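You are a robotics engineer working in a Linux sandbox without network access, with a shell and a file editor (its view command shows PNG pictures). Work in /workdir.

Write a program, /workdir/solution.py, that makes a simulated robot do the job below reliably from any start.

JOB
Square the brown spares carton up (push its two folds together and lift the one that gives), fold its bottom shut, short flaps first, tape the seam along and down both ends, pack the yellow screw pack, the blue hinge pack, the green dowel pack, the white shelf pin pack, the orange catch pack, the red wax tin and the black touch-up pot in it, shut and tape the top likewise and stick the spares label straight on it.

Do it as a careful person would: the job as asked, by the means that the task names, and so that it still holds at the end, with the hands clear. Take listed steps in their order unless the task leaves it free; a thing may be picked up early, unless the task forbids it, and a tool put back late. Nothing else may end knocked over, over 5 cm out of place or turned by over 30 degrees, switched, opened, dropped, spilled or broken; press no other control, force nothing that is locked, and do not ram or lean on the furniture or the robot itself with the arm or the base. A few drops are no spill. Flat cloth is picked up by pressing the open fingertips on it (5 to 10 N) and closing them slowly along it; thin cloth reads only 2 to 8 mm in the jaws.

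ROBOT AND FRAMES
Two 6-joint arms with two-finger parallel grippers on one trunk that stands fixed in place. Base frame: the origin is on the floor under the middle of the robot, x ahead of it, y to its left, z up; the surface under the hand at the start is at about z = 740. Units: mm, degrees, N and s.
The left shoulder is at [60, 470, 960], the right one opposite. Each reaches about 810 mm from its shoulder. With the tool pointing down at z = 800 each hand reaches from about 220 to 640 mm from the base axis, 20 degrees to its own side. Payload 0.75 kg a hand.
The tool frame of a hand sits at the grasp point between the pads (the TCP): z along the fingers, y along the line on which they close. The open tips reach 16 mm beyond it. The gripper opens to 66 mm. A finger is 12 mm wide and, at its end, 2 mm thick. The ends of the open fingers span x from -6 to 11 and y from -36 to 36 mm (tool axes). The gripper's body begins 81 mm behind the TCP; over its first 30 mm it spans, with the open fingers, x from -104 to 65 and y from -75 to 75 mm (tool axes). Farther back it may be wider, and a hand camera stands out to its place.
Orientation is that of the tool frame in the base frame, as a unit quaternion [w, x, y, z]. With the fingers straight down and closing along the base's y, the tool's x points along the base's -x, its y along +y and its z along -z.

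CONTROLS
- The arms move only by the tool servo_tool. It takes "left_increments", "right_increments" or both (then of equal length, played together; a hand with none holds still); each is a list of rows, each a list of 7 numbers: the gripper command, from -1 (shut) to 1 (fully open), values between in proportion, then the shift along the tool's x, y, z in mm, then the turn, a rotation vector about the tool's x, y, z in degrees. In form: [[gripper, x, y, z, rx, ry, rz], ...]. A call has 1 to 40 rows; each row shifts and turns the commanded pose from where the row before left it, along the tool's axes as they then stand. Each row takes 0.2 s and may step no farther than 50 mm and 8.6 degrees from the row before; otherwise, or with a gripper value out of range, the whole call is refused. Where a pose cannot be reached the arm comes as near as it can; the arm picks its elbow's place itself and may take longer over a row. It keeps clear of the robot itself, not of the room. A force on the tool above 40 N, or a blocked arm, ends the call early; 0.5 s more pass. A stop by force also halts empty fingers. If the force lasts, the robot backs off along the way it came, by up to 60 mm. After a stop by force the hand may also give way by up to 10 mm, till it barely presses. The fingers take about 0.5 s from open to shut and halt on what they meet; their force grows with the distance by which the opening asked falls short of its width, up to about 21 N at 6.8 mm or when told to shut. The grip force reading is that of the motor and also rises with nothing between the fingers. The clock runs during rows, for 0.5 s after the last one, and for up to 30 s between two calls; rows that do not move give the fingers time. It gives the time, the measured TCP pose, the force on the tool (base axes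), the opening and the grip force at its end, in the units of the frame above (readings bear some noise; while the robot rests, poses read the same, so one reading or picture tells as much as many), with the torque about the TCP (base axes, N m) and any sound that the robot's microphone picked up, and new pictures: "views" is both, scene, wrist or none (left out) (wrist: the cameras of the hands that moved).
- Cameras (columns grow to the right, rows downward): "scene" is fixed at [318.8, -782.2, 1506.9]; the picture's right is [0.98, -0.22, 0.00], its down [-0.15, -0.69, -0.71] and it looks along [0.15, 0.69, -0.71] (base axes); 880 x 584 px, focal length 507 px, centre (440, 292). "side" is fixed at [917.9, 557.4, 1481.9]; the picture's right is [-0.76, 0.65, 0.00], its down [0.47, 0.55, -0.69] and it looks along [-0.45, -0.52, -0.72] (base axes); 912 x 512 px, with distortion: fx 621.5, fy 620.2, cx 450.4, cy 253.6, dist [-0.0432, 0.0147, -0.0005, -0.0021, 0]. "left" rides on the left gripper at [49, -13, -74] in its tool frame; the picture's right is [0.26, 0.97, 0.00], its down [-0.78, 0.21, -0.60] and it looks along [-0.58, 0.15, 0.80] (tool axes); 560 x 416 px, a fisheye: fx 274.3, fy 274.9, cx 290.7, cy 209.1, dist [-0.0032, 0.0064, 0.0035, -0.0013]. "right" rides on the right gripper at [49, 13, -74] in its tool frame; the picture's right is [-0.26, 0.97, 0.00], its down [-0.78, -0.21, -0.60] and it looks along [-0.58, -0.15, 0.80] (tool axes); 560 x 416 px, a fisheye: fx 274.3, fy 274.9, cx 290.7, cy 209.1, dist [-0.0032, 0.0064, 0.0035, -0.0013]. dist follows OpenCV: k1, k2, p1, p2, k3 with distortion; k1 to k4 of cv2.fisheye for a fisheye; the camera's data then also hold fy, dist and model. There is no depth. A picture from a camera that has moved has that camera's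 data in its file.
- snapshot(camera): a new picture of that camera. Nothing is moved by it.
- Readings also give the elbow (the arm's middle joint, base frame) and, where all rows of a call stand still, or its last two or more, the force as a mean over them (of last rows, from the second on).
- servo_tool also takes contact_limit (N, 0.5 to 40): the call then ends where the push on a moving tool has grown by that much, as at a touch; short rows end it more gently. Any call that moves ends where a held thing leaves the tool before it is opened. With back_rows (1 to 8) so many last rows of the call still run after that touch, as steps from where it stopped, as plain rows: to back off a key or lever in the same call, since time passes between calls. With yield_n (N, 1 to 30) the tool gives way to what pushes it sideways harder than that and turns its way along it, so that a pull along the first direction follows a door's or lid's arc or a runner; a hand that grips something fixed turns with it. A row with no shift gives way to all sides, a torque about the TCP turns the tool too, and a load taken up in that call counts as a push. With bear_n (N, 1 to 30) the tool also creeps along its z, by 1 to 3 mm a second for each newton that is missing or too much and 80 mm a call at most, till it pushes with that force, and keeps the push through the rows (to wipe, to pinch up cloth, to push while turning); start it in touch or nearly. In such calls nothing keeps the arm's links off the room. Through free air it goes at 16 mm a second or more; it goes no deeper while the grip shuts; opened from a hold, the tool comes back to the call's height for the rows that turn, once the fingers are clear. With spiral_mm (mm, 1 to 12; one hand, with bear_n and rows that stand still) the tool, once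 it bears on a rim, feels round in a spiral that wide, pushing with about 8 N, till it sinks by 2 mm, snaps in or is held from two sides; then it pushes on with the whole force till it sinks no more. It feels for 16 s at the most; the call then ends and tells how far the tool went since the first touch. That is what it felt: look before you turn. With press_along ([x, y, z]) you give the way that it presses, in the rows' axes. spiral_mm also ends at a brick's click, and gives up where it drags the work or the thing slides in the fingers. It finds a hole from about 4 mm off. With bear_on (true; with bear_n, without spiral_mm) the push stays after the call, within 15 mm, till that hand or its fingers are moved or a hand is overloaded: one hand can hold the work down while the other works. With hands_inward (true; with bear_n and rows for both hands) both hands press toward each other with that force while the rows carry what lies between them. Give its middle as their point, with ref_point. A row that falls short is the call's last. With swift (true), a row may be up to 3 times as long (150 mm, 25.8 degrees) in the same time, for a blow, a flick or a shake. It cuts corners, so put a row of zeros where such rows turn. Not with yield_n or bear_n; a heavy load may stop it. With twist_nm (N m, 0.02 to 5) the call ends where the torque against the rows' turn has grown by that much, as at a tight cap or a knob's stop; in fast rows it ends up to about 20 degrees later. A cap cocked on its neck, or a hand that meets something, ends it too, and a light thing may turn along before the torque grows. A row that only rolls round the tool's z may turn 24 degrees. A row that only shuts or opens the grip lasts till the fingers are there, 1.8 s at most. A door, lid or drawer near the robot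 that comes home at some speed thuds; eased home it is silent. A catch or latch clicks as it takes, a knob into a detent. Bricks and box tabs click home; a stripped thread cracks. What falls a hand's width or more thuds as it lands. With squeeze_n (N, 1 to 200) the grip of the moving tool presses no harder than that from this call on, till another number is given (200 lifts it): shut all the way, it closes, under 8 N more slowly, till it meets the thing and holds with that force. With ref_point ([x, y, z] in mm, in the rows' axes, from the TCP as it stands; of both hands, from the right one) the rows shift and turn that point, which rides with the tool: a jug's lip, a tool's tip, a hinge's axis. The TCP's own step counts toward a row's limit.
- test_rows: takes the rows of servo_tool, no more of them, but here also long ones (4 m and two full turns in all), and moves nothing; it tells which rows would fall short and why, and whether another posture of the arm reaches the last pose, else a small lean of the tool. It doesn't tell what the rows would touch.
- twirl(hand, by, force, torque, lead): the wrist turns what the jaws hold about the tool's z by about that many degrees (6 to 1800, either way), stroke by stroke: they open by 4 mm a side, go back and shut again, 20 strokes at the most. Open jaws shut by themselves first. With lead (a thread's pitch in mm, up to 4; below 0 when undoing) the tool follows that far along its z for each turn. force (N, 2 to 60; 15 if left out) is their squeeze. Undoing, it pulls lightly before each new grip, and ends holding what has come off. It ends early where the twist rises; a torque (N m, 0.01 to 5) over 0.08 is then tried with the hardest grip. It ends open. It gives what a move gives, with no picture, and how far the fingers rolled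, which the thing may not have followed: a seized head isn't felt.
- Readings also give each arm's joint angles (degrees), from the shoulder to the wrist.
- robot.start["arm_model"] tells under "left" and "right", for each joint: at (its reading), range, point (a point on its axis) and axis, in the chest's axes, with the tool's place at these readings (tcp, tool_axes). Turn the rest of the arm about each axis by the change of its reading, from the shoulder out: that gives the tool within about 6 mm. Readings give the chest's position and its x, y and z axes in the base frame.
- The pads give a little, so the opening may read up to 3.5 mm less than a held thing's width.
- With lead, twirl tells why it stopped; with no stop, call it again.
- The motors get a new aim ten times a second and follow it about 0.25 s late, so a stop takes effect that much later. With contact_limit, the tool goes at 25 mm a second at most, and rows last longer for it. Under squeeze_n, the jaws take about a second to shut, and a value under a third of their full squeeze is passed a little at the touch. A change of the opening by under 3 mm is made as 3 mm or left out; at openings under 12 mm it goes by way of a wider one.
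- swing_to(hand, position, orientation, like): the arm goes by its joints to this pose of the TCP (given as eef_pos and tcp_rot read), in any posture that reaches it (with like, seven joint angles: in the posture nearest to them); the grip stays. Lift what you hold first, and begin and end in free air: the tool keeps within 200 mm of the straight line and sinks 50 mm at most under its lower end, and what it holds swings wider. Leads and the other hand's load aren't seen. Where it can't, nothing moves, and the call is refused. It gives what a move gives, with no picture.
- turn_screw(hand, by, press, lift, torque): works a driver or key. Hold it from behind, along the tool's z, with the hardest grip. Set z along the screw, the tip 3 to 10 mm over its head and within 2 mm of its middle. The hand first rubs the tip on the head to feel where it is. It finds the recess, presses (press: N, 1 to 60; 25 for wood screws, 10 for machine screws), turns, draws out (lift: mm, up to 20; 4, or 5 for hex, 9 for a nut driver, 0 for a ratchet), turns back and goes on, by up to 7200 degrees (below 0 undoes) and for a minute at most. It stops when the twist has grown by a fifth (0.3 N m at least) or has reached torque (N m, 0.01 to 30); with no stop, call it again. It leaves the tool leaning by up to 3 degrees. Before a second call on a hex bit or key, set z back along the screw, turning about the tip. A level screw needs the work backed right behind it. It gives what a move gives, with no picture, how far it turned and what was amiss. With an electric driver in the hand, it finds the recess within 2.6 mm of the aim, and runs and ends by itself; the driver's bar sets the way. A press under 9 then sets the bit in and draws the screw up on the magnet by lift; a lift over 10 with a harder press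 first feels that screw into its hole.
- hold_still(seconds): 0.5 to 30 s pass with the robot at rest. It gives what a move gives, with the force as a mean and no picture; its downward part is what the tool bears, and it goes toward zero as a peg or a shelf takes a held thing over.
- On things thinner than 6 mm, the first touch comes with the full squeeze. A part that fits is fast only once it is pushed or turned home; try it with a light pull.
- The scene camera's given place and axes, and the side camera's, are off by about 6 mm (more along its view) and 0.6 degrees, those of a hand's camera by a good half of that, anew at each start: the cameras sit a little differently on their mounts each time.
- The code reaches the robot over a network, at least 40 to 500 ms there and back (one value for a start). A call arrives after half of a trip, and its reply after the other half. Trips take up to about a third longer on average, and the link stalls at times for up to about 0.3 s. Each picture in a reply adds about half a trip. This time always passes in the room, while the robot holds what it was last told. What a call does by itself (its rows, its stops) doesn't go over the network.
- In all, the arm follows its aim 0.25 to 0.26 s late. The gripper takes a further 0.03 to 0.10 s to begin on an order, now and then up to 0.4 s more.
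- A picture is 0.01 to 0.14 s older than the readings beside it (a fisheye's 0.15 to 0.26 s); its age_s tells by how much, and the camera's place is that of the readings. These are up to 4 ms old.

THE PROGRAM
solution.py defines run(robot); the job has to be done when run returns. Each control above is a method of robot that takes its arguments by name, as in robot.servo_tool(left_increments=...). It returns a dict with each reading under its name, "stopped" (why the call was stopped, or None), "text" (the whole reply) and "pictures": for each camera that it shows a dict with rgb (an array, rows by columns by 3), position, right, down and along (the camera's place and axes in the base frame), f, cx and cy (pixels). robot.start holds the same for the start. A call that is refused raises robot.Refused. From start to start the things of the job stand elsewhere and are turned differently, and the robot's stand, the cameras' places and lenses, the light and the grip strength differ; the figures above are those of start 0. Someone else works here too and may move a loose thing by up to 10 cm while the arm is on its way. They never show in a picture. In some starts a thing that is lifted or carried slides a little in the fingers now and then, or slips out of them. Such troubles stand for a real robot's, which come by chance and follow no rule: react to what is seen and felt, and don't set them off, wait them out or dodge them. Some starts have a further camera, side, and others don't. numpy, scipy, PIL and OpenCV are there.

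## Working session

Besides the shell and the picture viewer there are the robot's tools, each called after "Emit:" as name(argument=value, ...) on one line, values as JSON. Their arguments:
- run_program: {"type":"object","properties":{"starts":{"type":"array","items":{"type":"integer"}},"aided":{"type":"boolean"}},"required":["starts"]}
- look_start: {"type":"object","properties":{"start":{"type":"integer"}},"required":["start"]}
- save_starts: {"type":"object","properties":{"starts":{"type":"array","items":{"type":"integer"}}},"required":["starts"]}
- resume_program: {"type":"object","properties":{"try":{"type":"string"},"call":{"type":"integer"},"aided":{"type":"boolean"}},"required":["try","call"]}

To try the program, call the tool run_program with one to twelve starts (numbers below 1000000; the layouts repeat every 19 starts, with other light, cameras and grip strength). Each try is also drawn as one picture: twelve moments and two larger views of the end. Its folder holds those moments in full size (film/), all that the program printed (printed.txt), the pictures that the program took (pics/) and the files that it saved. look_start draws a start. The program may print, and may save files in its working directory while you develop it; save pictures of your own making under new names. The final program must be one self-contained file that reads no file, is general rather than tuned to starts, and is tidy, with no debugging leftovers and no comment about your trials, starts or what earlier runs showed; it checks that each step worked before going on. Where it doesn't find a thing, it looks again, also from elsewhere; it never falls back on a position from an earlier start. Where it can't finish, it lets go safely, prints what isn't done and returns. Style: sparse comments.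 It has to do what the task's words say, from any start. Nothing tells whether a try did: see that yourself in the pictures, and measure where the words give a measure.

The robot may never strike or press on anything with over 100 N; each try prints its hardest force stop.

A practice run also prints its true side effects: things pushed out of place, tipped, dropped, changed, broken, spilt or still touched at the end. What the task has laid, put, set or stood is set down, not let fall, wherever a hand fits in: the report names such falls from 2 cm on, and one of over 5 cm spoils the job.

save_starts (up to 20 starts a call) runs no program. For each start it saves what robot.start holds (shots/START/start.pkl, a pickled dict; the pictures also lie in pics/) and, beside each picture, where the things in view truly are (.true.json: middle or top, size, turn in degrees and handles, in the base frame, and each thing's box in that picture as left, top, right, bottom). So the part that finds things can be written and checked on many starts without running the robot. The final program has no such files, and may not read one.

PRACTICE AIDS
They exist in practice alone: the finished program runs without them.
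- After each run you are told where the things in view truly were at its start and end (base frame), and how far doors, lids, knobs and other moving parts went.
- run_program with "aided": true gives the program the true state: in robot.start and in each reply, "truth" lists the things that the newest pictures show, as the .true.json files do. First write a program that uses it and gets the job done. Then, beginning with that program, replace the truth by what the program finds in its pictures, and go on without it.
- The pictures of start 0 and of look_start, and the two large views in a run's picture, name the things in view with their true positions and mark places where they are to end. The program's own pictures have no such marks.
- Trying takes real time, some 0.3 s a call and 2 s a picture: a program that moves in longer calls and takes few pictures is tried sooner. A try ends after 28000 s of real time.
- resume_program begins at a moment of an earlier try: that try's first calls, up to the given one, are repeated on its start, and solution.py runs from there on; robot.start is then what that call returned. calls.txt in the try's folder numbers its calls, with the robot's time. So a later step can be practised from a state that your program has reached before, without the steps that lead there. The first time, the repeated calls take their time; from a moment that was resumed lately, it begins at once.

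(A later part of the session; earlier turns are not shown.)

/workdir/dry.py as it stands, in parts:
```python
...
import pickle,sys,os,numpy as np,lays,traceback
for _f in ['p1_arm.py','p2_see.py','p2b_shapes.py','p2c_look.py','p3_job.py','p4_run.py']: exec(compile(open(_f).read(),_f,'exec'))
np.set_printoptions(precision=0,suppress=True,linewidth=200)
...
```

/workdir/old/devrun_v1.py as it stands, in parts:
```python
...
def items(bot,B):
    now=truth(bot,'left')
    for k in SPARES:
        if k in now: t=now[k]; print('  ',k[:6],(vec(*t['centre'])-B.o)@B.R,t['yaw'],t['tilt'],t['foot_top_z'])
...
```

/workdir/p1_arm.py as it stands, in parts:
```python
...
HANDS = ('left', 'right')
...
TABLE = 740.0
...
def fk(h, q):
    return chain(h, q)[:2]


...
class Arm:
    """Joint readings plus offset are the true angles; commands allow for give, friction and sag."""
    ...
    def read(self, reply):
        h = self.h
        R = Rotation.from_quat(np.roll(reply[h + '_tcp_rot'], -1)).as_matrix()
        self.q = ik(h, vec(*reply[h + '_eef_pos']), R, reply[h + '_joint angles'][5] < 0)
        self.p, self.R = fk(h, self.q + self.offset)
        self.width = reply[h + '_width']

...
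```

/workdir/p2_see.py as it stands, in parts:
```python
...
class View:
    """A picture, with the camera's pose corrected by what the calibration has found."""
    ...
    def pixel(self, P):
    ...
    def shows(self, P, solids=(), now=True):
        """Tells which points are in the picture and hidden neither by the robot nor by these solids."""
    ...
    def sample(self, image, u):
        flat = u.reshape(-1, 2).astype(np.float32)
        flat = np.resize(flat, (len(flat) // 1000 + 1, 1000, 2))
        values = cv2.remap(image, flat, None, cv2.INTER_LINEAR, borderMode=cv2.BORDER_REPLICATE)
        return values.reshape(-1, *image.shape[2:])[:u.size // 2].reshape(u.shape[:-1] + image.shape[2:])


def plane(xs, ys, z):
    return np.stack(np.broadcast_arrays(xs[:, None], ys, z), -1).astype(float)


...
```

Emit:
run_program(starts=[0,2,3,7,9,14], aided=true)

```text
start 0: the program ran to its end; ended at 282 s after 96 calls; force stops 0; side effects: none; picture: runs/062_start0/film.png
truly, at the start (base frame, mm): brown spares carton middle [405.0, 20.0, 742.0], turned -95.0 degrees; yellow screw pack middle [386.0, 237.0, 766.0], turned -67.0 degrees; brown spares carton inside top [361.0, 23.0, 828.0], turned -95.0 degrees; blue hinge pack middle [354.0, 331.0, 762.0], turned -74.0 degrees; green dowel pack middle [462.0, 262.0, 769.0], turned -76.0 degrees; white shelf pin pack middle [430.0, 357.0, 764.0], turned -65.0 degrees; orange catch pack middle [538.0, 287.0, 763.0], turned -69.0 degrees; red wax tin middle [511.0, 384.0, 761.0], turned -71.0 degrees; black touch-up pot middle [612.0, 317.0, 769.0], turned -71.0 degrees; spares label middle [436.0, -502.0, 824.0], turned -90.0 degrees; brown spares carton back bottom flap middle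 [297.0, -141.0, 752.0], turned to 0.0 degrees (shut 90.0, open 0.0); brown spares carton back wall middle [390.0, -150.0, 752.0], turned to 178.0 degrees (shut 90.0, open 0.0); brown spares carton front bottom flap middle [312.0, 28.0, 742.0], turned to 0.0 degrees (shut 90.0, open 0.0); brown spares carton right bottom flap middle [297.0, -177.0, 745.0], turned to -0.0 degrees (shut 90.0, open 0.0); brown spares carton left bottom flap middle [319.0, 62.0, 749.0], turned to 0.0 degrees (shut 90.0, open 0.0); brown spares carton right wall middle [387.0, -185.0, 745.0], turned to 2.0 degrees (shut 90.0, open 0.0)
truly, at the end (base frame, mm): brown spares carton middle [405.0, 20.0, 742.0], turned -95.0 degrees; yellow screw pack middle [386.0, 237.0, 766.0], turned -67.0 degrees; brown spares carton inside top [361.0, 23.0, 828.0], turned -95.0 degrees; blue hinge pack middle [354.0, 331.0, 762.0], turned -74.0 degrees; green dowel pack middle [462.0, 262.0, 769.0], turned -76.0 degrees; white shelf pin pack middle [430.0, 357.0, 764.0], turned -65.0 degrees; orange catch pack middle [538.0, 287.0, 763.0], turned -69.0 degrees; red wax tin middle [511.0, 384.0, 761.0], turned -71.0 degrees; black touch-up pot middle [612.0, 317.0, 769.0], turned -71.0 degrees; spares label middle [436.0, -502.0, 824.0], turned -90.0 degrees; label feeder middle [462.0, -502.0, 786.0], turned -90.0 degrees; red carton tape gun middle [438.0, -363.0, 778.0], turned 2.0 degrees; tape gun board middle [440.0, -432.0, 744.0], turned -90.0 degrees; spares board middle [484.0, 322.0, 744.0], turned -71.0 degrees; orange work shirt middle [423.0, 630.0, 751.0], its own corners (two of the hem, then the upper outer ends) [[580.0, 676.0, 748.0], [580.0, 584.0, 750.0], [478.0, 530.0, 750.0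], [478.0, 731.0, 750.0]], the middle of its top edge [606.0, 630.0, 742.0], 29% lying open; brown spares carton right bottom flap middle [297.0, -177.0, 745.0], turned to -0.0 degrees (shut 90.0, open 0.0)
truly, parts that move: brown spares carton back bottom flap turns from 90 (shut) to 0 (open) degrees: 0 at the start, 0 to 0 on the way, 0 at the end; brown spares carton back wall turns from 90 (shut) to 0 (open) degrees: 178 at the start, 178 to 178 on the way, 178 at the end; brown spares carton front bottom flap turns from 90 (shut) to 0 (open) degrees: 0 at the start, 0 to 0 on the way, 0 at the end; brown spares carton right bottom flap turns from 90 (shut) to 0 (open) degrees: -0 at the start, -0 to -0 on the way, -0 at the end; brown spares carton left bottom flap turns from 90 (shut) to 0 (open) degrees: 0 at the start, 0 to 0 on the way, 0 at the end; brown spares carton right wall turns from 90 (shut) to 0 (open) degrees: 2 at the start, 2 to 2 on the way, 2 at the end; brown spares carton left wall turns from 90 (shut) to 0 (open) degrees: 2 at the start, 2 to 2 on the way, 2 at the end; brown spares carton left top flap turns from 90 (shut) to 0 (open) degrees: 0 at the start, 0 to 0 on the way, 0 at the end
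FAILED 0 look_around Stuck('the cameras could not be calibrated') [('get_bearings', "t=time.process_time(); views=_bearings(bot); keep(bot,'tour',views); s"), ('get_bearings', "raise Stuck('the cameras could not be calibrated')")] miss [ 2.3 -1.2  2.6] [ 1.   2.5 -0.2]

start 2: the program ran to its end; ended at 627 s after 245 calls; force stops 0; side effects: none; picture: runs/062_start2/film.png
truly, at the start (base frame, mm): brown spares carton middle [382.0, 31.0, 742.0], turned -88.0 degrees; yellow screw pack middle [328.0, 252.0, 766.0], turned -93.0 degrees; brown spares carton inside top [337.0, 29.0, 828.0], turned -88.0 degrees; blue hinge pack middle [340.0, 351.0, 762.0], turned -100.0 degrees; green dowel pack middle [407.0, 243.0, 769.0], turned -102.0 degrees; white shelf pin pack middle [419.0, 342.0, 764.0], turned -91.0 degrees; orange catch pack middle [487.0, 233.0, 763.0], turned -95.0 degrees; red wax tin middle [503.0, 332.0, 761.0], turned -97.0 degrees; black touch-up pot middle [567.0, 229.0, 769.0], turned -97.0 degrees; spares label middle [453.0, -473.0, 824.0], turned -89.0 degrees; spares board middle [453.0, 288.0, 744.0], turned -97.0 degrees; brown spares carton back bottom flap middle [294.0, -142.0, 752.0], turned to 0.0 degrees (shut 90.0, open 0.0); brown spares carton front bottom flap middle [288.0, 27.0, 742.0], turned to 0.0 degrees (shut 90.0, open 0.0); brown spares carton left bottom flap middle [291.0, 63.0, 749.0], turned to 0.0 degrees (shut 90.0, open 0.0); brown spares carton back wall middle [388.0, -139.0, 752.0], turned to 178.0 degrees (shut 90.0, open 0.0); brown spares carton right bottom flap middle [299.0, -177.0, 745.0], turned to -0.0 degrees (shut 90.0, open 0.0)
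truly, at the end (base frame, mm): brown spares carton middle [295.0, -38.0, 876.0], turned -14.0 degrees; yellow screw pack middle [328.0, 254.0, 766.0], turned -92.0 degrees; brown spares carton inside top [316.0, 46.0, 921.0], turned -14.0 degrees; blue hinge pack middle [339.0, 353.0, 762.0], turned -99.0 degrees; green dowel pack middle [406.0, 261.0, 769.0], turned -97.0 degrees; white shelf pin pack middle [419.0, 344.0, 764.0], turned -90.0 degrees; orange catch pack middle [486.0, 243.0, 763.0], turned -92.0 degrees; red wax tin middle [503.0, 335.0, 761.0], turned -96.0 degrees; black touch-up pot middle [568.0, 238.0, 769.0], turned -96.0 degrees; spares label middle [453.0, -473.0, 824.0], turned -89.0 degrees; label feeder middle [479.0, -472.0, 786.0], turned -89.0 degrees; brown spares carton back bottom flap middle [328.0, 97.0, 953.0], turned to 52.8 degrees (shut 90.0, open 0.0); tape gun board middle [456.0, -403.0, 744.0], turned -89.0 degrees; red carton tape gun middle [475.0, -203.0, 771.0], turned -144.0 degrees; brown spares carton back wall middle [336.0, 131.0, 876.0], turned to 89.7 degrees (shut 90.0, open 0.0); spares board middle [453.0, 290.0, 744.0], turned -96.0 degrees
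truly, parts that move: brown spares carton back bottom flap turns from 90 (shut) to 0 (open) degrees: 0 at the start, -0.7 to 90.3 on the way, 52.8 at the end; brown spares carton front bottom flap turns from 90 (shut) to 0 (open) degrees: 0 at the start, -2.4 to 90.3 on the way, 43.4 at the end; brown spares carton left bottom flap turns from 90 (shut) to 0 (open) degrees: 0 at the start, -0.1 to 140.4 on the way, 87.7 at the end; brown spares carton back wall turns from 90 (shut) to 0 (open) degrees: 178 at the start, 45 to 178 on the way, 89.7 at the end; brown spares carton right bottom flap turns from 90 (shut) to 0 (open) degrees: -0 at the start, -0.5 to 139.9 on the way, 87.3 at the end; brown spares carton right wall turns from 90 (shut) to 0 (open) degrees: 2 at the start, 2 to 135 on the way, 90.9 at the end; brown spares carton left wall turns from 90 (shut) to 0 (open) degrees: 2 at the start, 2 to 90.6 on the way, 90.2 at the end; brown spares carton left top flap turns from 90 (shut) to 0 (open) degrees: 0 at the start, 0 to 1.3 on the way, 1.3 at the end
 227 cal [-1.   0.  -0.4  1.9 -1.9  1.1] [-1.4 -0.4 -0.2  3.  -0.1 -1.2] ['scene', 'side'] [126, 68, 74, 72, 101, 59, 12, 0, 0, 13, 0, 2, 25, 30, 39, 0, 0, 3, 0, 13, 58, 33, 117, 72, 81, 76, 91, 77, 12, 7, 0, 21, 0, 4, 32, 26, 40, 0, 0, 6, 0, 17, 59, 29] cpu 23
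 244 label true [ 453. -473.    1.  824.] -guess [-27.  22.   1.]
 249 flat carton true [382.  31. -88.] -guess [-48.  -9.   2.]
 249 work [476.  53. -94.] inset 2.0 taping [ 360. -105.  -29.]
MARK 0 look_around t=255
 276 flat carton true [473.  51. -93.] -guess [-3. -2.  1.]
 338 carton true [477.   58.9 -91.   90.6   1.3  -0.    0.   -0.5] -guess [-5.   8.4  2. ]
MARK 1 square t=339
 375 carton true [364.   -0.2 -88.   87.9  -0.1  -0.3   1.2  -0.5] -guess [-3.  -0.2  2. ]
MARK 2 stand t=377
 422 carton true [364.9   1.1 -85.   87.7  85.2  84.8  -0.3  -0.5] -guess [0.9 1.3 3. ]
MARK 3 short_flaps t=423
 448 carton true [ 355.2 -103.5  -28.    88.2   85.    84.6   -0.2   -0.5] -guess [-4.8  1.5  1. ]
MARK 4 to_taping t=449
 493 carton true [ 359.8 -106.1  -30.    88.2   90.    84.6   90.3   90.3] -guess [ 4.6 -2.6 -2. ]
MARK 5 long_flaps t=494
 500 tape gun true [ 361. -357.    3.] -guess [ 1.  -0.4  0. ]
 533 grip [-13.1   0.  -11.8] 27.7 true [-13.1 -11.8  27.7  -0.7] w 21.8
 538 grip [-13.2   0.  -12.5] 24.6 true [-13.2 -12.5  24.6   5.9] w 23.1
FAILED 6 tape Stuck('stopped in row 10 (right hand): the held thing left the tool; the commanded pose is now the measured one') [('put_gun', "bot.move('right', *gun.way_to(B)[::-1], (way[0][0] + 80 * Z, rot(Z, -5"), ('move', 'self.go(*({h: w} for w in waypoints), **options)')] miss [-1.1  0.5  3.5] [0. 0. 0.]

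start 3: the program ran to its end; ended at 783 s after 264 calls; force stops 0; side effects: sp carton right is still touched; sp carton left is still touched; picture: runs/062_start3/film.png
truly, at the start (base frame, mm): brown spares carton middle [455.0, 18.0, 742.0], turned -92.0 degrees; yellow screw pack middle [612.0, 329.0, 766.0], turned 90.0 degrees; brown spares carton inside top [411.0, 20.0, 828.0], turned -92.0 degrees; blue hinge pack middle [606.0, 230.0, 762.0], turned 83.0 degrees; green dowel pack middle [532.0, 334.0, 769.0], turned 81.0 degrees; white shelf pin pack middle [526.0, 235.0, 764.0], turned 92.0 degrees; orange catch pack middle [452.0, 339.0, 763.0], turned 88.0 degrees; red wax tin middle [441.0, 240.0, 761.0], turned 86.0 degrees; black touch-up pot middle [372.0, 339.0, 769.0], turned 86.0 degrees; spares label middle [447.0, -498.0, 824.0], turned -84.0 degrees; brown spares carton back bottom flap middle [355.0, -148.0, 752.0], turned to 0.0 degrees (shut 90.0, open 0.0); brown spares carton front bottom flap middle [361.0, 21.0, 742.0], turned to 0.0 degrees (shut 90.0, open 0.0); brown spares carton right bottom flap middle [358.0, -184.0, 745.0], turned to -0.0 degrees (shut 90.0, open 0.0); brown spares carton back wall middle [449.0, -152.0, 752.0], turned to 178.0 degrees (shut 90.0, open 0.0); brown spares carton left bottom flap middle [367.0, 56.0, 749.0], turned to 0.0 degrees (shut 90.0, open 0.0); brown spares carton left wall middle [456.0, 53.0, 749.0], turned to 2.0 degrees (shut 90.0, open 0.0)
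truly, at the end (base frame, mm): brown spares carton middle [265.0, -119.0, 902.0], turned -33.0 degrees; yellow screw pack middle [612.0, 330.0, 766.0], turned 91.0 degrees; blue hinge pack middle [606.0, 232.0, 762.0], turned 83.0 degrees; green dowel pack middle [532.0, 335.0, 769.0], turned 82.0 degrees; white shelf pin pack middle [526.0, 239.0, 764.0], turned 92.0 degrees; orange catch pack middle [452.0, 339.0, 763.0], turned 89.0 degrees; red wax tin middle [441.0, 240.0, 761.0], turned 87.0 degrees; black touch-up pot middle [372.0, 339.0, 769.0], turned 87.0 degrees; spares label middle [447.0, -498.0, 824.0], turned -84.0 degrees; brown spares carton right wall middle [409.0, -110.0, 929.0], turned to 92.1 degrees (shut 90.0, open 0.0); brown spares carton right top flap middle [426.0, -122.0, 841.0], turned to 0.0 degrees (shut 90.0, open 0.0); brown spares carton right bottom flap middle [364.0, -82.0, 965.0], turned to 88.9 degrees (shut 90.0, open 0.0); brown spares carton left wall middle [211.0, 20.0, 873.0], turned to 92.1 degrees (shut 90.0, open 0.0); brown spares carton left bottom flap middle [238.0, 5.0, 929.0], turned to 89.0 degrees (shut 90.0, open 0.0); brown spares carton back wall middle [355.0, 29.0, 900.0], turned to 87.9 degrees (shut 90.0, open 0.0); brown spares carton back bottom flap middle [322.0, 11.0, 975.0], turned to 52.7 degrees (shut 90.0, open 0.0)
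truly, parts that move: brown spares carton back bottom flap turns from 90 (shut) to 0 (open) degrees: 0 at the start, -0.6 to 90.3 on the way, 52.7 at the end; brown spares carton front bottom flap turns from 90 (shut) to 0 (open) degrees: 0 at the start, -0.2 to 90.3 on the way, 52.3 at the end; brown spares carton right bottom flap turns from 90 (shut) to 0 (open) degrees: -0 at the start, -1 to 140.8 on the way, 88.9 at the end; brown spares carton back wall turns from 90 (shut) to 0 (open) degrees: 178 at the start, 45.1 to 178 on the way, 87.9 at the end; brown spares carton left bottom flap turns from 90 (shut) to 0 (open) degrees: 0 at the start, -1 to 140.4 on the way, 89 at the end; brown spares carton left wall turns from 90 (shut) to 0 (open) degrees: 2 at the start, 2 to 92.2 on the way, 92.1 at the end; brown spares carton left top flap turns from 90 (shut) to 0 (open) degrees: 0 at the start, 0 to 1.3 on the way, 1 at the end; brown spares carton front top flap turns from 90 (shut) to 0 (open) degrees: 0 at the start, -1.1 to 0 on the way, -1.1 at the end
 269 cal [-0.2  0.2 -0.3 -0.5 -0.7  3.5] [-0.4 -0.   0.   0.3  0.3  0.9] ['scene', 'side'] [184, 101, 129, 72, 121, 81, 52, 27, 5, 7, 1, 23, 40, 28, 34, 8, 12, 54, 33, 16, 15, 44, 184, 103, 134, 88, 110, 85, 76, 27, 10, 13, 12, 38, 35, 39, 38, 13, 19, 80, 38, 24, 30, 52] cpu 27
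 289 label true [ 447. -498.    6.  824.] -guess [-33.  -3.   6.]
 296 flat carton true [455.  18. -92.] -guess [ 25. -22.  -2.]
 296 work [476.  53. -94.] inset 0.0 taping [ 358. -125.  -29.]
MARK 0 look_around t=304
 326 flat carton true [476.  50. -93.] -guess [ 0. -3.  1.]
 394 carton true [477.7  11.6 -93.   59.3   1.4  -0.    0.    0. ] -guess [ -7.3 -37.9   0. ]
MARK 1 square t=398
 438 carton true [356.    0.5 -89.   90.   -1.    0.2   1.2   0. ] -guess [-9.   0.5  1. ]
MARK 2 stand t=442
 489 carton true [357.    1.5 -89.   90.   85.3  85.6   1.2   0. ] -guess [1. 1. 0.]
MARK 3 short_flaps t=493
 522 carton true [ 355.1 -126.3  -27.    88.8   84.9   85.2   -0.2   -0.3] -guess [-2.9 -1.3  2. ]
MARK 4 to_taping t=526
 578 carton true [ 360.8 -121.8  -29.    88.8   90.    90.    90.3   90.3] -guess [ 5.7  4.5 -2. ]
MARK 5 long_flaps t=582
 587 tape gun true [ 347. -389.    8.] -guess [2.8 1.2 0. ]
 624 grip [-7.6  0.  -7.1] 29.6 true [-7.6 -7.1 29.6 -0.6] w 21.6
 639 grip [-8.5  0.  -7.8] 27.7 true [-8.5 -7.8 27.7  6.2] w 23.1
 759 carton true [307.4  16.5  -4.   87.8  88.9  88.9  52.3  53.2] -guess [-53.4 138.3  25. ] ['rip', 'rip', 'rip', 'snap']
MARK 6 tape t=763
FAILED 7 slide Stuck('stopped in row 9 (right hand): the arm was blocked (hand on something outside); the commanded pose is now the measured one') [('slide', 'bot.go(hold(a, force=6), *(hold(k, force=6) for k in steps(a, b, 8)), '), ('go', 'self.send({h: r + self.still(h, hold) for h, r in rows.items()}, **opt')] miss [0. 0. 0.] [0. 0. 0.]

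start 7: the program ran to its end; ended at 370 s after 133 calls; force stops 0; side effects: none; picture: runs/062_start7/film.png
truly, at the start (base frame, mm): brown spares carton middle [485.0, 38.0, 742.0], turned -90.0 degrees; yellow screw pack middle [390.0, 250.0, 766.0], turned -86.0 degrees; brown spares carton inside top [440.0, 38.0, 828.0], turned -90.0 degrees; blue hinge pack middle [390.0, 350.0, 762.0], turned -93.0 degrees; green dowel pack middle [470.0, 250.0, 769.0], turned -95.0 degrees; white shelf pin pack middle [470.0, 350.0, 764.0], turned -84.0 degrees; orange catch pack middle [550.0, 250.0, 763.0], turned -88.0 degrees; red wax tin middle [555.0, 350.0, 761.0], turned -90.0 degrees; black touch-up pot middle [630.0, 255.0, 769.0], turned -90.0 degrees; spares label middle [561.0, -480.0, 824.0], turned -88.0 degrees; brown spares carton back bottom flap middle [391.0, -132.0, 752.0], turned to 0.0 degrees (shut 90.0, open 0.0); brown spares carton right bottom flap middle [395.0, -167.0, 745.0], turned to -0.0 degrees (shut 90.0, open 0.0); brown spares carton front bottom flap middle [391.0, 38.0, 742.0], turned to 0.0 degrees (shut 90.0, open 0.0); brown spares carton left bottom flap middle [395.0, 73.0, 749.0], turned to 0.0 degrees (shut 90.0, open 0.0); brown spares carton back wall middle [485.0, -131.0, 752.0], turned to 178.0 degrees (shut 90.0, open 0.0); brown spares carton right wall middle [485.0, -167.0, 745.0], turned to 2.0 degrees (shut 90.0, open 0.0)
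truly, at the end (base frame, mm): brown spares carton middle [20.0, 556.0, 12.0], turned 86.0 degrees; yellow screw pack middle [390.0, 250.0, 766.0], turned -86.0 degrees; blue hinge pack middle [390.0, 350.0, 762.0], turned -93.0 degrees; green dowel pack middle [488.0, 257.0, 769.0], turned -76.0 degrees; white shelf pin pack middle [470.0, 350.0, 764.0], turned -84.0 degrees; orange catch pack middle [550.0, 250.0, 763.0], turned -88.0 degrees; red wax tin middle [555.0, 350.0, 761.0], turned -90.0 degrees; black touch-up pot middle [630.0, 255.0, 769.0], turned -90.0 degrees; spares label middle [561.0, -480.0, 824.0], turned -88.0 degrees; red carton tape gun middle [559.0, -341.0, 778.0], turned 4.0 degrees; spares board middle [510.0, 300.0, 744.0], turned -90.0 degrees; tape gun board middle [563.0, -410.0, 744.0], turned -88.0 degrees; label feeder middle [586.0, -479.0, 786.0], turned -88.0 degrees
truly, parts that move: brown spares carton back bottom flap turns from 90 (shut) to 0 (open) degrees: 0 at the start, 0 to 0 on the way, 0 at the end; brown spares carton right bottom flap turns from 90 (shut) to 0 (open) degrees: -0 at the start, -0 to -0 on the way, -0 at the end; brown spares carton front bottom flap turns from 90 (shut) to 0 (open) degrees: 0 at the start, -1.3 to 0.1 on the way, -1.3 at the end; brown spares carton left bottom flap turns from 90 (shut) to 0 (open) degrees: 0 at the start, -0.2 to 0 on the way, -0.2 at the end; brown spares carton back wall turns from 90 (shut) to 0 (open) degrees: 178 at the start, 178 to 178 on the way, 178 at the end; brown spares carton right wall turns from 90 (shut) to 0 (open) degrees: 2 at the start, 2 to 2 on the way, 2 at the end; brown spares carton left wall turns from 90 (shut) to 0 (open) degrees: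 2 at the start, 2 to 2 on the way, 2 at the end; brown spares carton left top flap turns from 90 (shut) to 0 (open) degrees: 0 at the start, 0 to 0 on the way, 0 at the end
 250 cal [-1.   0.2  0.   4.1 -1.4 -1.5] [-1.  -0.2 -0.1  3.5 -1.4 -0.4] ['scene', 'side'] [207, 108, 83, 44, 82, 46, 32, 14, 6, 25, 0, 6, 51, 12, 38, 8, 0, 4, 10, 15, 3, 19, 200, 106, 97, 37, 87, 65, 71, 23, 10, 26, 0, 11, 77, 24, 42, 3, 0, 9, 15, 25, 14, 25] cpu 25
 268 label true [ 561. -480.    2.  824.] -guess [81. 15.  2.]
 274 flat carton true [485.  38. -90.] -guess [55. -2.  0.]
 274 work [482.  49. -90.] inset 50.0 taping [ 408. -113.  -29.]
MARK 0 look_around t=281
 300 flat carton true [486.  47. -90.] -guess [ 4. -2.  0.]
 366 carton true [ 13.9 469.3 -94.    2.    0.    0.    0.    0. ] -guess [-481.1  422.3   -4. ] ['thud', 'thud', 'thud']
MARK 1 square t=369
FAILED 2 stand Stuck('the left hand cannot reach [-149.  612.  998.]') [('stand_up', 'bot.go({h: (p + vec(-10, -40 * SIDE[h], 140), R, 1) for h, (p, R, _) i'), ('go', 'plans = {h: self.arm[h].plan(*way.get(h, ())) for h in rows}')] miss [ 1.3 -0.8  0.5] [1.4 1.7 4.7]

start 9: the program ran to its end; ended at 358 s after 138 calls; force stops 0; side effects: none; picture: runs/062_start9/film.png
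truly, at the start (base frame, mm): brown spares carton middle [413.0, 23.0, 742.0], turned -76.0 degrees; yellow screw pack middle [527.0, 333.0, 766.0], turned 85.0 degrees; brown spares carton inside top [369.0, 13.0, 828.0], turned -76.0 degrees; blue hinge pack middle [511.0, 234.0, 762.0], turned 78.0 degrees; green dowel pack middle [448.0, 346.0, 769.0], turned 76.0 degrees; white shelf pin pack middle [432.0, 247.0, 764.0], turned 87.0 degrees; orange catch pack middle [369.0, 359.0, 763.0], turned 83.0 degrees; red wax tin middle [348.0, 261.0, 761.0], turned 81.0 degrees; black touch-up pot middle [289.0, 366.0, 769.0], turned 81.0 degrees; spares label middle [417.0, -545.0, 824.0], turned -90.0 degrees; brown spares carton front bottom flap middle [322.0, 1.0, 742.0], turned to 0.0 degrees (shut 90.0, open 0.0); brown spares carton left bottom flap middle [317.0, 36.0, 749.0], turned to 0.0 degrees (shut 90.0, open 0.0); brown spares carton left wall middle [404.0, 57.0, 749.0], turned to 2.0 degrees (shut 90.0, open 0.0); brown spares carton back bottom flap middle [362.0, -164.0, 752.0], turned to 0.0 degrees (shut 90.0, open 0.0); brown spares carton back wall middle [454.0, -142.0, 752.0], turned to 178.0 degrees (shut 90.0, open 0.0); brown spares carton right bottom flap middle [375.0, -197.0, 745.0], turned to -0.0 degrees (shut 90.0, open 0.0)
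truly, at the end (base frame, mm): brown spares carton middle [485.0, 43.0, 742.0], turned -89.0 degrees; yellow screw pack middle [527.0, 333.0, 766.0], turned 85.0 degrees; brown spares carton inside top [440.0, 42.0, 829.0], turned -89.0 degrees; blue hinge pack middle [511.0, 234.0, 762.0], turned 78.0 degrees; green dowel pack middle [448.0, 346.0, 769.0], turned 76.0 degrees; white shelf pin pack middle [432.0, 247.0, 764.0], turned 87.0 degrees; orange catch pack middle [369.0, 359.0, 763.0], turned 83.0 degrees; red wax tin middle [348.0, 261.0, 761.0], turned 81.0 degrees; black touch-up pot middle [289.0, 366.0, 769.0], turned 81.0 degrees; spares label middle [417.0, -545.0, 824.0], turned -90.0 degrees; brown spares carton left bottom flap middle [394.0, 76.0, 748.0], turned to 0.4 degrees (shut 90.0, open 0.0); brown spares carton front bottom flap middle [391.0, 41.0, 742.0], turned to -0.0 degrees (shut 90.0, open 0.0); brown spares carton right bottom flap middle [400.0, -164.0, 745.0], turned to -0.0 degrees (shut 90.0, open 0.0); brown spares carton back bottom flap middle [395.0, -129.0, 752.0], turned to 0.0 degrees (shut 90.0, open 0.0); brown spares carton left wall middle [484.0, 78.0, 749.0], turned to 2.0 degrees (shut 90.0, open 0.0); brown spares carton right wall middle [490.0, -163.0, 745.0], turned to 2.0 degrees (shut 90.0, open 0.0)
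truly, parts that move: brown spares carton front bottom flap turns from 90 (shut) to 0 (open) degrees: 0 at the start, 0 to 0.1 on the way, -0 at the end; brown spares carton left bottom flap turns from 90 (shut) to 0 (open) degrees: 0 at the start, 0 to 0.5 on the way, 0.4 at the end; brown spares carton left wall turns from 90 (shut) to 0 (open) degrees: 2 at the start, 2 to 2 on the way, 2 at the end; brown spares carton back bottom flap turns from 90 (shut) to 0 (open) degrees: 0 at the start, 0 to 0 on the way, 0 at the end; brown spares carton back wall turns from 90 (shut) to 0 (open) degrees: 178 at the start, 178 to 178 on the way, 178 at the end; brown spares carton right bottom flap turns from 90 (shut) to 0 (open) degrees: -0 at the start, -0 to -0 on the way, -0 at the end; brown spares carton left top flap turns from 90 (shut) to 0 (open) degrees: 0 at the start, 0 to 0 on the way, 0 at the end; brown spares carton front top flap turns from 90 (shut) to 0 (open) degrees: 0 at the start, 0 to 0 on the way, 0 at the end
 230 cal [ 0.8  0.2 -0.  -2.6  0.2  2. ] [ 0.1  0.3  0.  -0.3 -0.1 -2.2] ['scene', 'side'] [153, 122, 39, 44, 60, 63, 9, 21, 8, 2, 0, 2, 55, 26, 27, 14, 1, 24, 16, 15, 48, 48, 149, 123, 55, 44, 73, 52, 10, 11, 12, 5, 0, 6, 49, 44, 26, 14, 1, 27, 14, 9, 59, 46] cpu 24
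 248 label true [ 417. -545.    0.  824.] -guess [-63. -50.   0.]
 253 flat carton true [413.  23. -76.] -guess [-17. -17.  14.]
 253 work [482.  41. -90.] inset 0.0 taping [ 358. -125.  -29.]
MARK 0 look_around t=258
 280 flat carton true [479.  39. -88.] -guess [-3. -2.  2.]
 341 carton true [486.5 -43.9 -89.    2.    0.   -0.    0.    0. ] -guess [ -1.5 -83.2  -1. ]
MARK 1 square t=343
FAILED 2 stand Stuck('a short flap was missed') [('stand_up', "raise Stuck('a short flap was missed')")] miss [-0.3 -0.6  1. ] [ 0.3 -0.1  0.8]

start 14: the program ran to its end; ended at 366 s after 138 calls; force stops 0; side effects: none; picture: runs/062_start14/film.png
truly, at the start (base frame, mm): brown spares carton middle [401.0, 42.0, 742.0], turned -78.0 degrees; yellow screw pack middle [306.0, 320.0, 766.0], turned -92.0 degrees; brown spares carton inside top [357.0, 33.0, 828.0], turned -78.0 degrees; blue hinge pack middle [316.0, 419.0, 762.0], turned -99.0 degrees; green dowel pack middle [385.0, 312.0, 769.0], turned -101.0 degrees; white shelf pin pack middle [395.0, 412.0, 764.0], turned -90.0 degrees; orange catch pack middle [465.0, 304.0, 763.0], turned -94.0 degrees; red wax tin middle [480.0, 403.0, 761.0], turned -96.0 degrees; black touch-up pot middle [545.0, 301.0, 769.0], turned -96.0 degrees; spares label middle [420.0, -474.0, 824.0], turned -82.0 degrees; spares board middle [430.0, 358.0, 744.0], turned -96.0 degrees; brown spares carton front bottom flap middle [309.0, 23.0, 742.0], turned to 0.0 degrees (shut 90.0, open 0.0); brown spares carton back bottom flap middle [343.0, -144.0, 752.0], turned to 0.0 degrees (shut 90.0, open 0.0); brown spares carton left bottom flap middle [306.0, 58.0, 749.0], turned to 0.0 degrees (shut 90.0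, open 0.0); brown spares carton back wall middle [435.0, -125.0, 752.0], turned to 178.0 degrees (shut 90.0, open 0.0); brown spares carton left wall middle [394.0, 76.0, 749.0], turned to 2.0 degrees (shut 90.0, open 0.0)
truly, at the end (base frame, mm): brown spares carton middle [365.0, 105.0, 742.0], turned -87.0 degrees; yellow screw pack middle [306.0, 320.0, 766.0], turned -92.0 degrees; brown spares carton inside top [321.0, 102.0, 828.0], turned -87.0 degrees; blue hinge pack middle [316.0, 419.0, 762.0], turned -99.0 degrees; green dowel pack middle [385.0, 312.0, 769.0], turned -101.0 degrees; white shelf pin pack middle [395.0, 412.0, 764.0], turned -90.0 degrees; orange catch pack middle [465.0, 304.0, 763.0], turned -94.0 degrees; red wax tin middle [480.0, 403.0, 761.0], turned -96.0 degrees; black touch-up pot middle [545.0, 301.0, 769.0], turned -96.0 degrees; spares label middle [420.0, -474.0, 824.0], turned -82.0 degrees; brown spares carton back bottom flap middle [276.0, 30.0, 901.0], turned to -0.6 degrees (shut 90.0, open 0.0); brown spares carton left bottom flap middle [270.0, 186.0, 822.0], turned to 0.4 degrees (shut 90.0, open 0.0); brown spares carton right bottom flap middle [284.0, -56.0, 820.0], turned to -0.0 degrees (shut 90.0, open 0.0); brown spares carton front bottom flap middle [272.0, 99.0, 743.0], turned to 1.0 degrees (shut 90.0, open 0.0); brown spares carton back wall middle [369.0, 36.0, 901.0], turned to 114.1 degrees (shut 90.0, open 0.0); brown spares carton left wall middle [360.0, 192.0, 822.0], turned to 65.9 degrees (shut 90.0, open 0.0)
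truly, parts that move: brown spares carton front bottom flap turns from 90 (shut) to 0 (open) degrees: 0 at the start, -1.5 to 1 on the way, 1 at the end; brown spares carton back bottom flap turns from 90 (shut) to 0 (open) degrees: 0 at the start, -2.1 to 0 on the way, -0.6 at the end; brown spares carton left bottom flap turns from 90 (shut) to 0 (open) degrees: 0 at the start, 0 to 0.5 on the way, 0.4 at the end; brown spares carton back wall turns from 90 (shut) to 0 (open) degrees: 178 at the start, 45.6 to 178 on the way, 114.1 at the end; brown spares carton left wall turns from 90 (shut) to 0 (open) degrees: 2 at the start, 2 to 66.1 on the way, 65.9 at the end; brown spares carton right bottom flap turns from 90 (shut) to 0 (open) degrees: -0 at the start, -0 to -0 on the way, -0 at the end; brown spares carton left top flap turns from 90 (shut) to 0 (open) degrees: 0 at the start, 0 to 0 on the way, 0 at the end; brown spares carton front top flap turns from 90 (shut) to 0 (open) degrees: 0 at the start, 0 to 0 on the way, 0 at the end
 234 cal [ 1.1  0.1  0.3 -2.   0.5  2.8] [ 0.8  0.3  0.2 -1.1 -2.   1.7] ['scene', 'side'] [157, 145, 22, 33, 50, 13, 16, 8, 8, 9, 18, 3, 39, 41, 61, 15, 17, 25, 0, 26, 58, 51, 157, 146, 36, 75, 63, 36, 20, 7, 6, 7, 17, 2, 34, 43, 60, 24, 26, 27, 0, 29, 89, 62] cpu 24
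 253 label true [ 420. -474.    8.  824.] -guess [-60.  21.   8.]
 258 flat carton true [401.  42. -78.] -guess [-29.   2.  12.]
 258 work [482.  89. -90.] inset 0.0 taping [ 358. -101.  -29.]
MARK 0 look_around t=264
 286 flat carton true [482.  85. -88.] -guess [ 0. -4.  2.]
 349 carton true [370.1  17.3 -86.    2.    0.   -0.    0.    0. ] -guess [-120.9  -68.     2. ]
MARK 1 square t=351
FAILED 2 stand Stuck('a short flap was missed') [('stand_up', "raise Stuck('a short flap was missed')")] miss [-2.9  3.7 14. ] [-1.3 -5.2 15.6]
```

```bash
cd /workdir; cat > vt.py <<'EOF'
"vision test helpers"
import pickle,time,sys,glob,os
for _f in ('p1_arm.py','p2_see.py','p2b_shapes.py','p2c_look.py'): exec(compile(open(_f).read(),_f,'exec'))
np.set_printoptions(precision=1,suppress=True,linewidth=200)
class Rb: pass
def draw(v,shape,W=400,pad=25):
    E=shape.edges; seen=v.shows(E.mean(1),shape.solids); u=v.pixel(E)
    if seen.sum()<3: lo,hi=np.zeros(2,int),np.array(v.rgb.shape[1::-1])
    else:
        lo,hi=u[seen].reshape(-1,2).min(0)-pad,u[seen].reshape(-1,2).max(0)+pad; c=(lo+hi)/2; r=max((hi-lo)[0],(hi-lo)[1]*4/3)/2; lo,hi=c-[r,r*.75],c+[r,r*.75]
    s=W/(hi[0]-lo[0]); im=cv2.warpAffine((255*(v.rgb[...,::-1]/255.)**0.8).astype(np.uint8),np.array([[s,0,-s*lo[0]],[0,s,-s*lo[1]]]),(W,W*3//4),flags=cv2.INTER_CUBIC)
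    for a in (u[seen].mean(1)-lo)*s: cv2.circle(im,(int(a[0]*8),int(a[1]*8)),9,(255,255,0),-1,cv2.LINE_AA,3)
    return im
def sheet(ims,cols,lab=None):
    for i,im in enumerate(ims):
        if lab: cv2.putText(im,str(lab[i]),(3,14),0,0.45,(0,255,255),1)
    while len(ims)%cols: ims.append(ims[0]*0)
    cv2.imwrite('v/a.png',np.vstack([np.hstack(ims[i:i+cols]) for i in range(0,len(ims),cols)]))
def load(f,fresh=False,cal=None):
    d=pickle.load(open(f,'rb')); bot=Rb(); bot.arm={h:Arm(h) for h in HANDS}; bot.left,bot.right=bot.arm.values(); bot.mount,bot.gain=d['mount'],d['gain']
    for h in HANDS: bot.arm[h].offset=d['offset'][h]*(not fresh)
    if fresh: bot.mount={k:np.zeros(6) for k in bot.mount}; bot.gain={k:np.ones(3) for k in bot.mount}
    if cal:
        bot.mount=cal.mount
        for h in HANDS: bot.arm[h].offset=cal.arm[h].offset
    views=[]
    for name,raw,arms in d['views']:
        for h,(q,w) in arms.items(): a=bot.arm[h]; a.q,a.width=q,w; a.p,a.R=fk(h,q+a.offset)
        views.append(View(bot,name,{**raw,'rgb':cv2.imdecode(raw['rgb'],1)}))
    return bot,views,d
def looks(pat,what=None):
    for f in sorted(glob.glob(f'runs/{pat}/looks/*.pkl')):
        if what is None or pickle.load(open(f,'rb'))['what'] in what: yield f
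EOF
python - <<'EOF'
exec(open('vt.py').read())
bot,views,d=load('runs/062_start2/looks/001.pkl')
P=plane(np.arange(800,200,-3.),np.arange(750,-650,-3.),TABLE); ims=[]
for v in views[:22]:
    g=cv2.cvtColor(v.sample(v.rgb,v.pixel(P)),cv2.COLOR_RGB2GRAY).astype(np.float32); m=v.shows(P)
    hp=np.clip(128+14*(cv2.GaussianBlur(g,(0,0),0.7)-cv2.GaussianBlur(g,(0,0),6)),0,255)*m; ims.append(np.dstack([hp.astype(np.uint8)]*3))
sheet(ims[:12]+ims[14:22],4,[*range(12),*range(14,22)])
EOF
```

```text
(no output)
```

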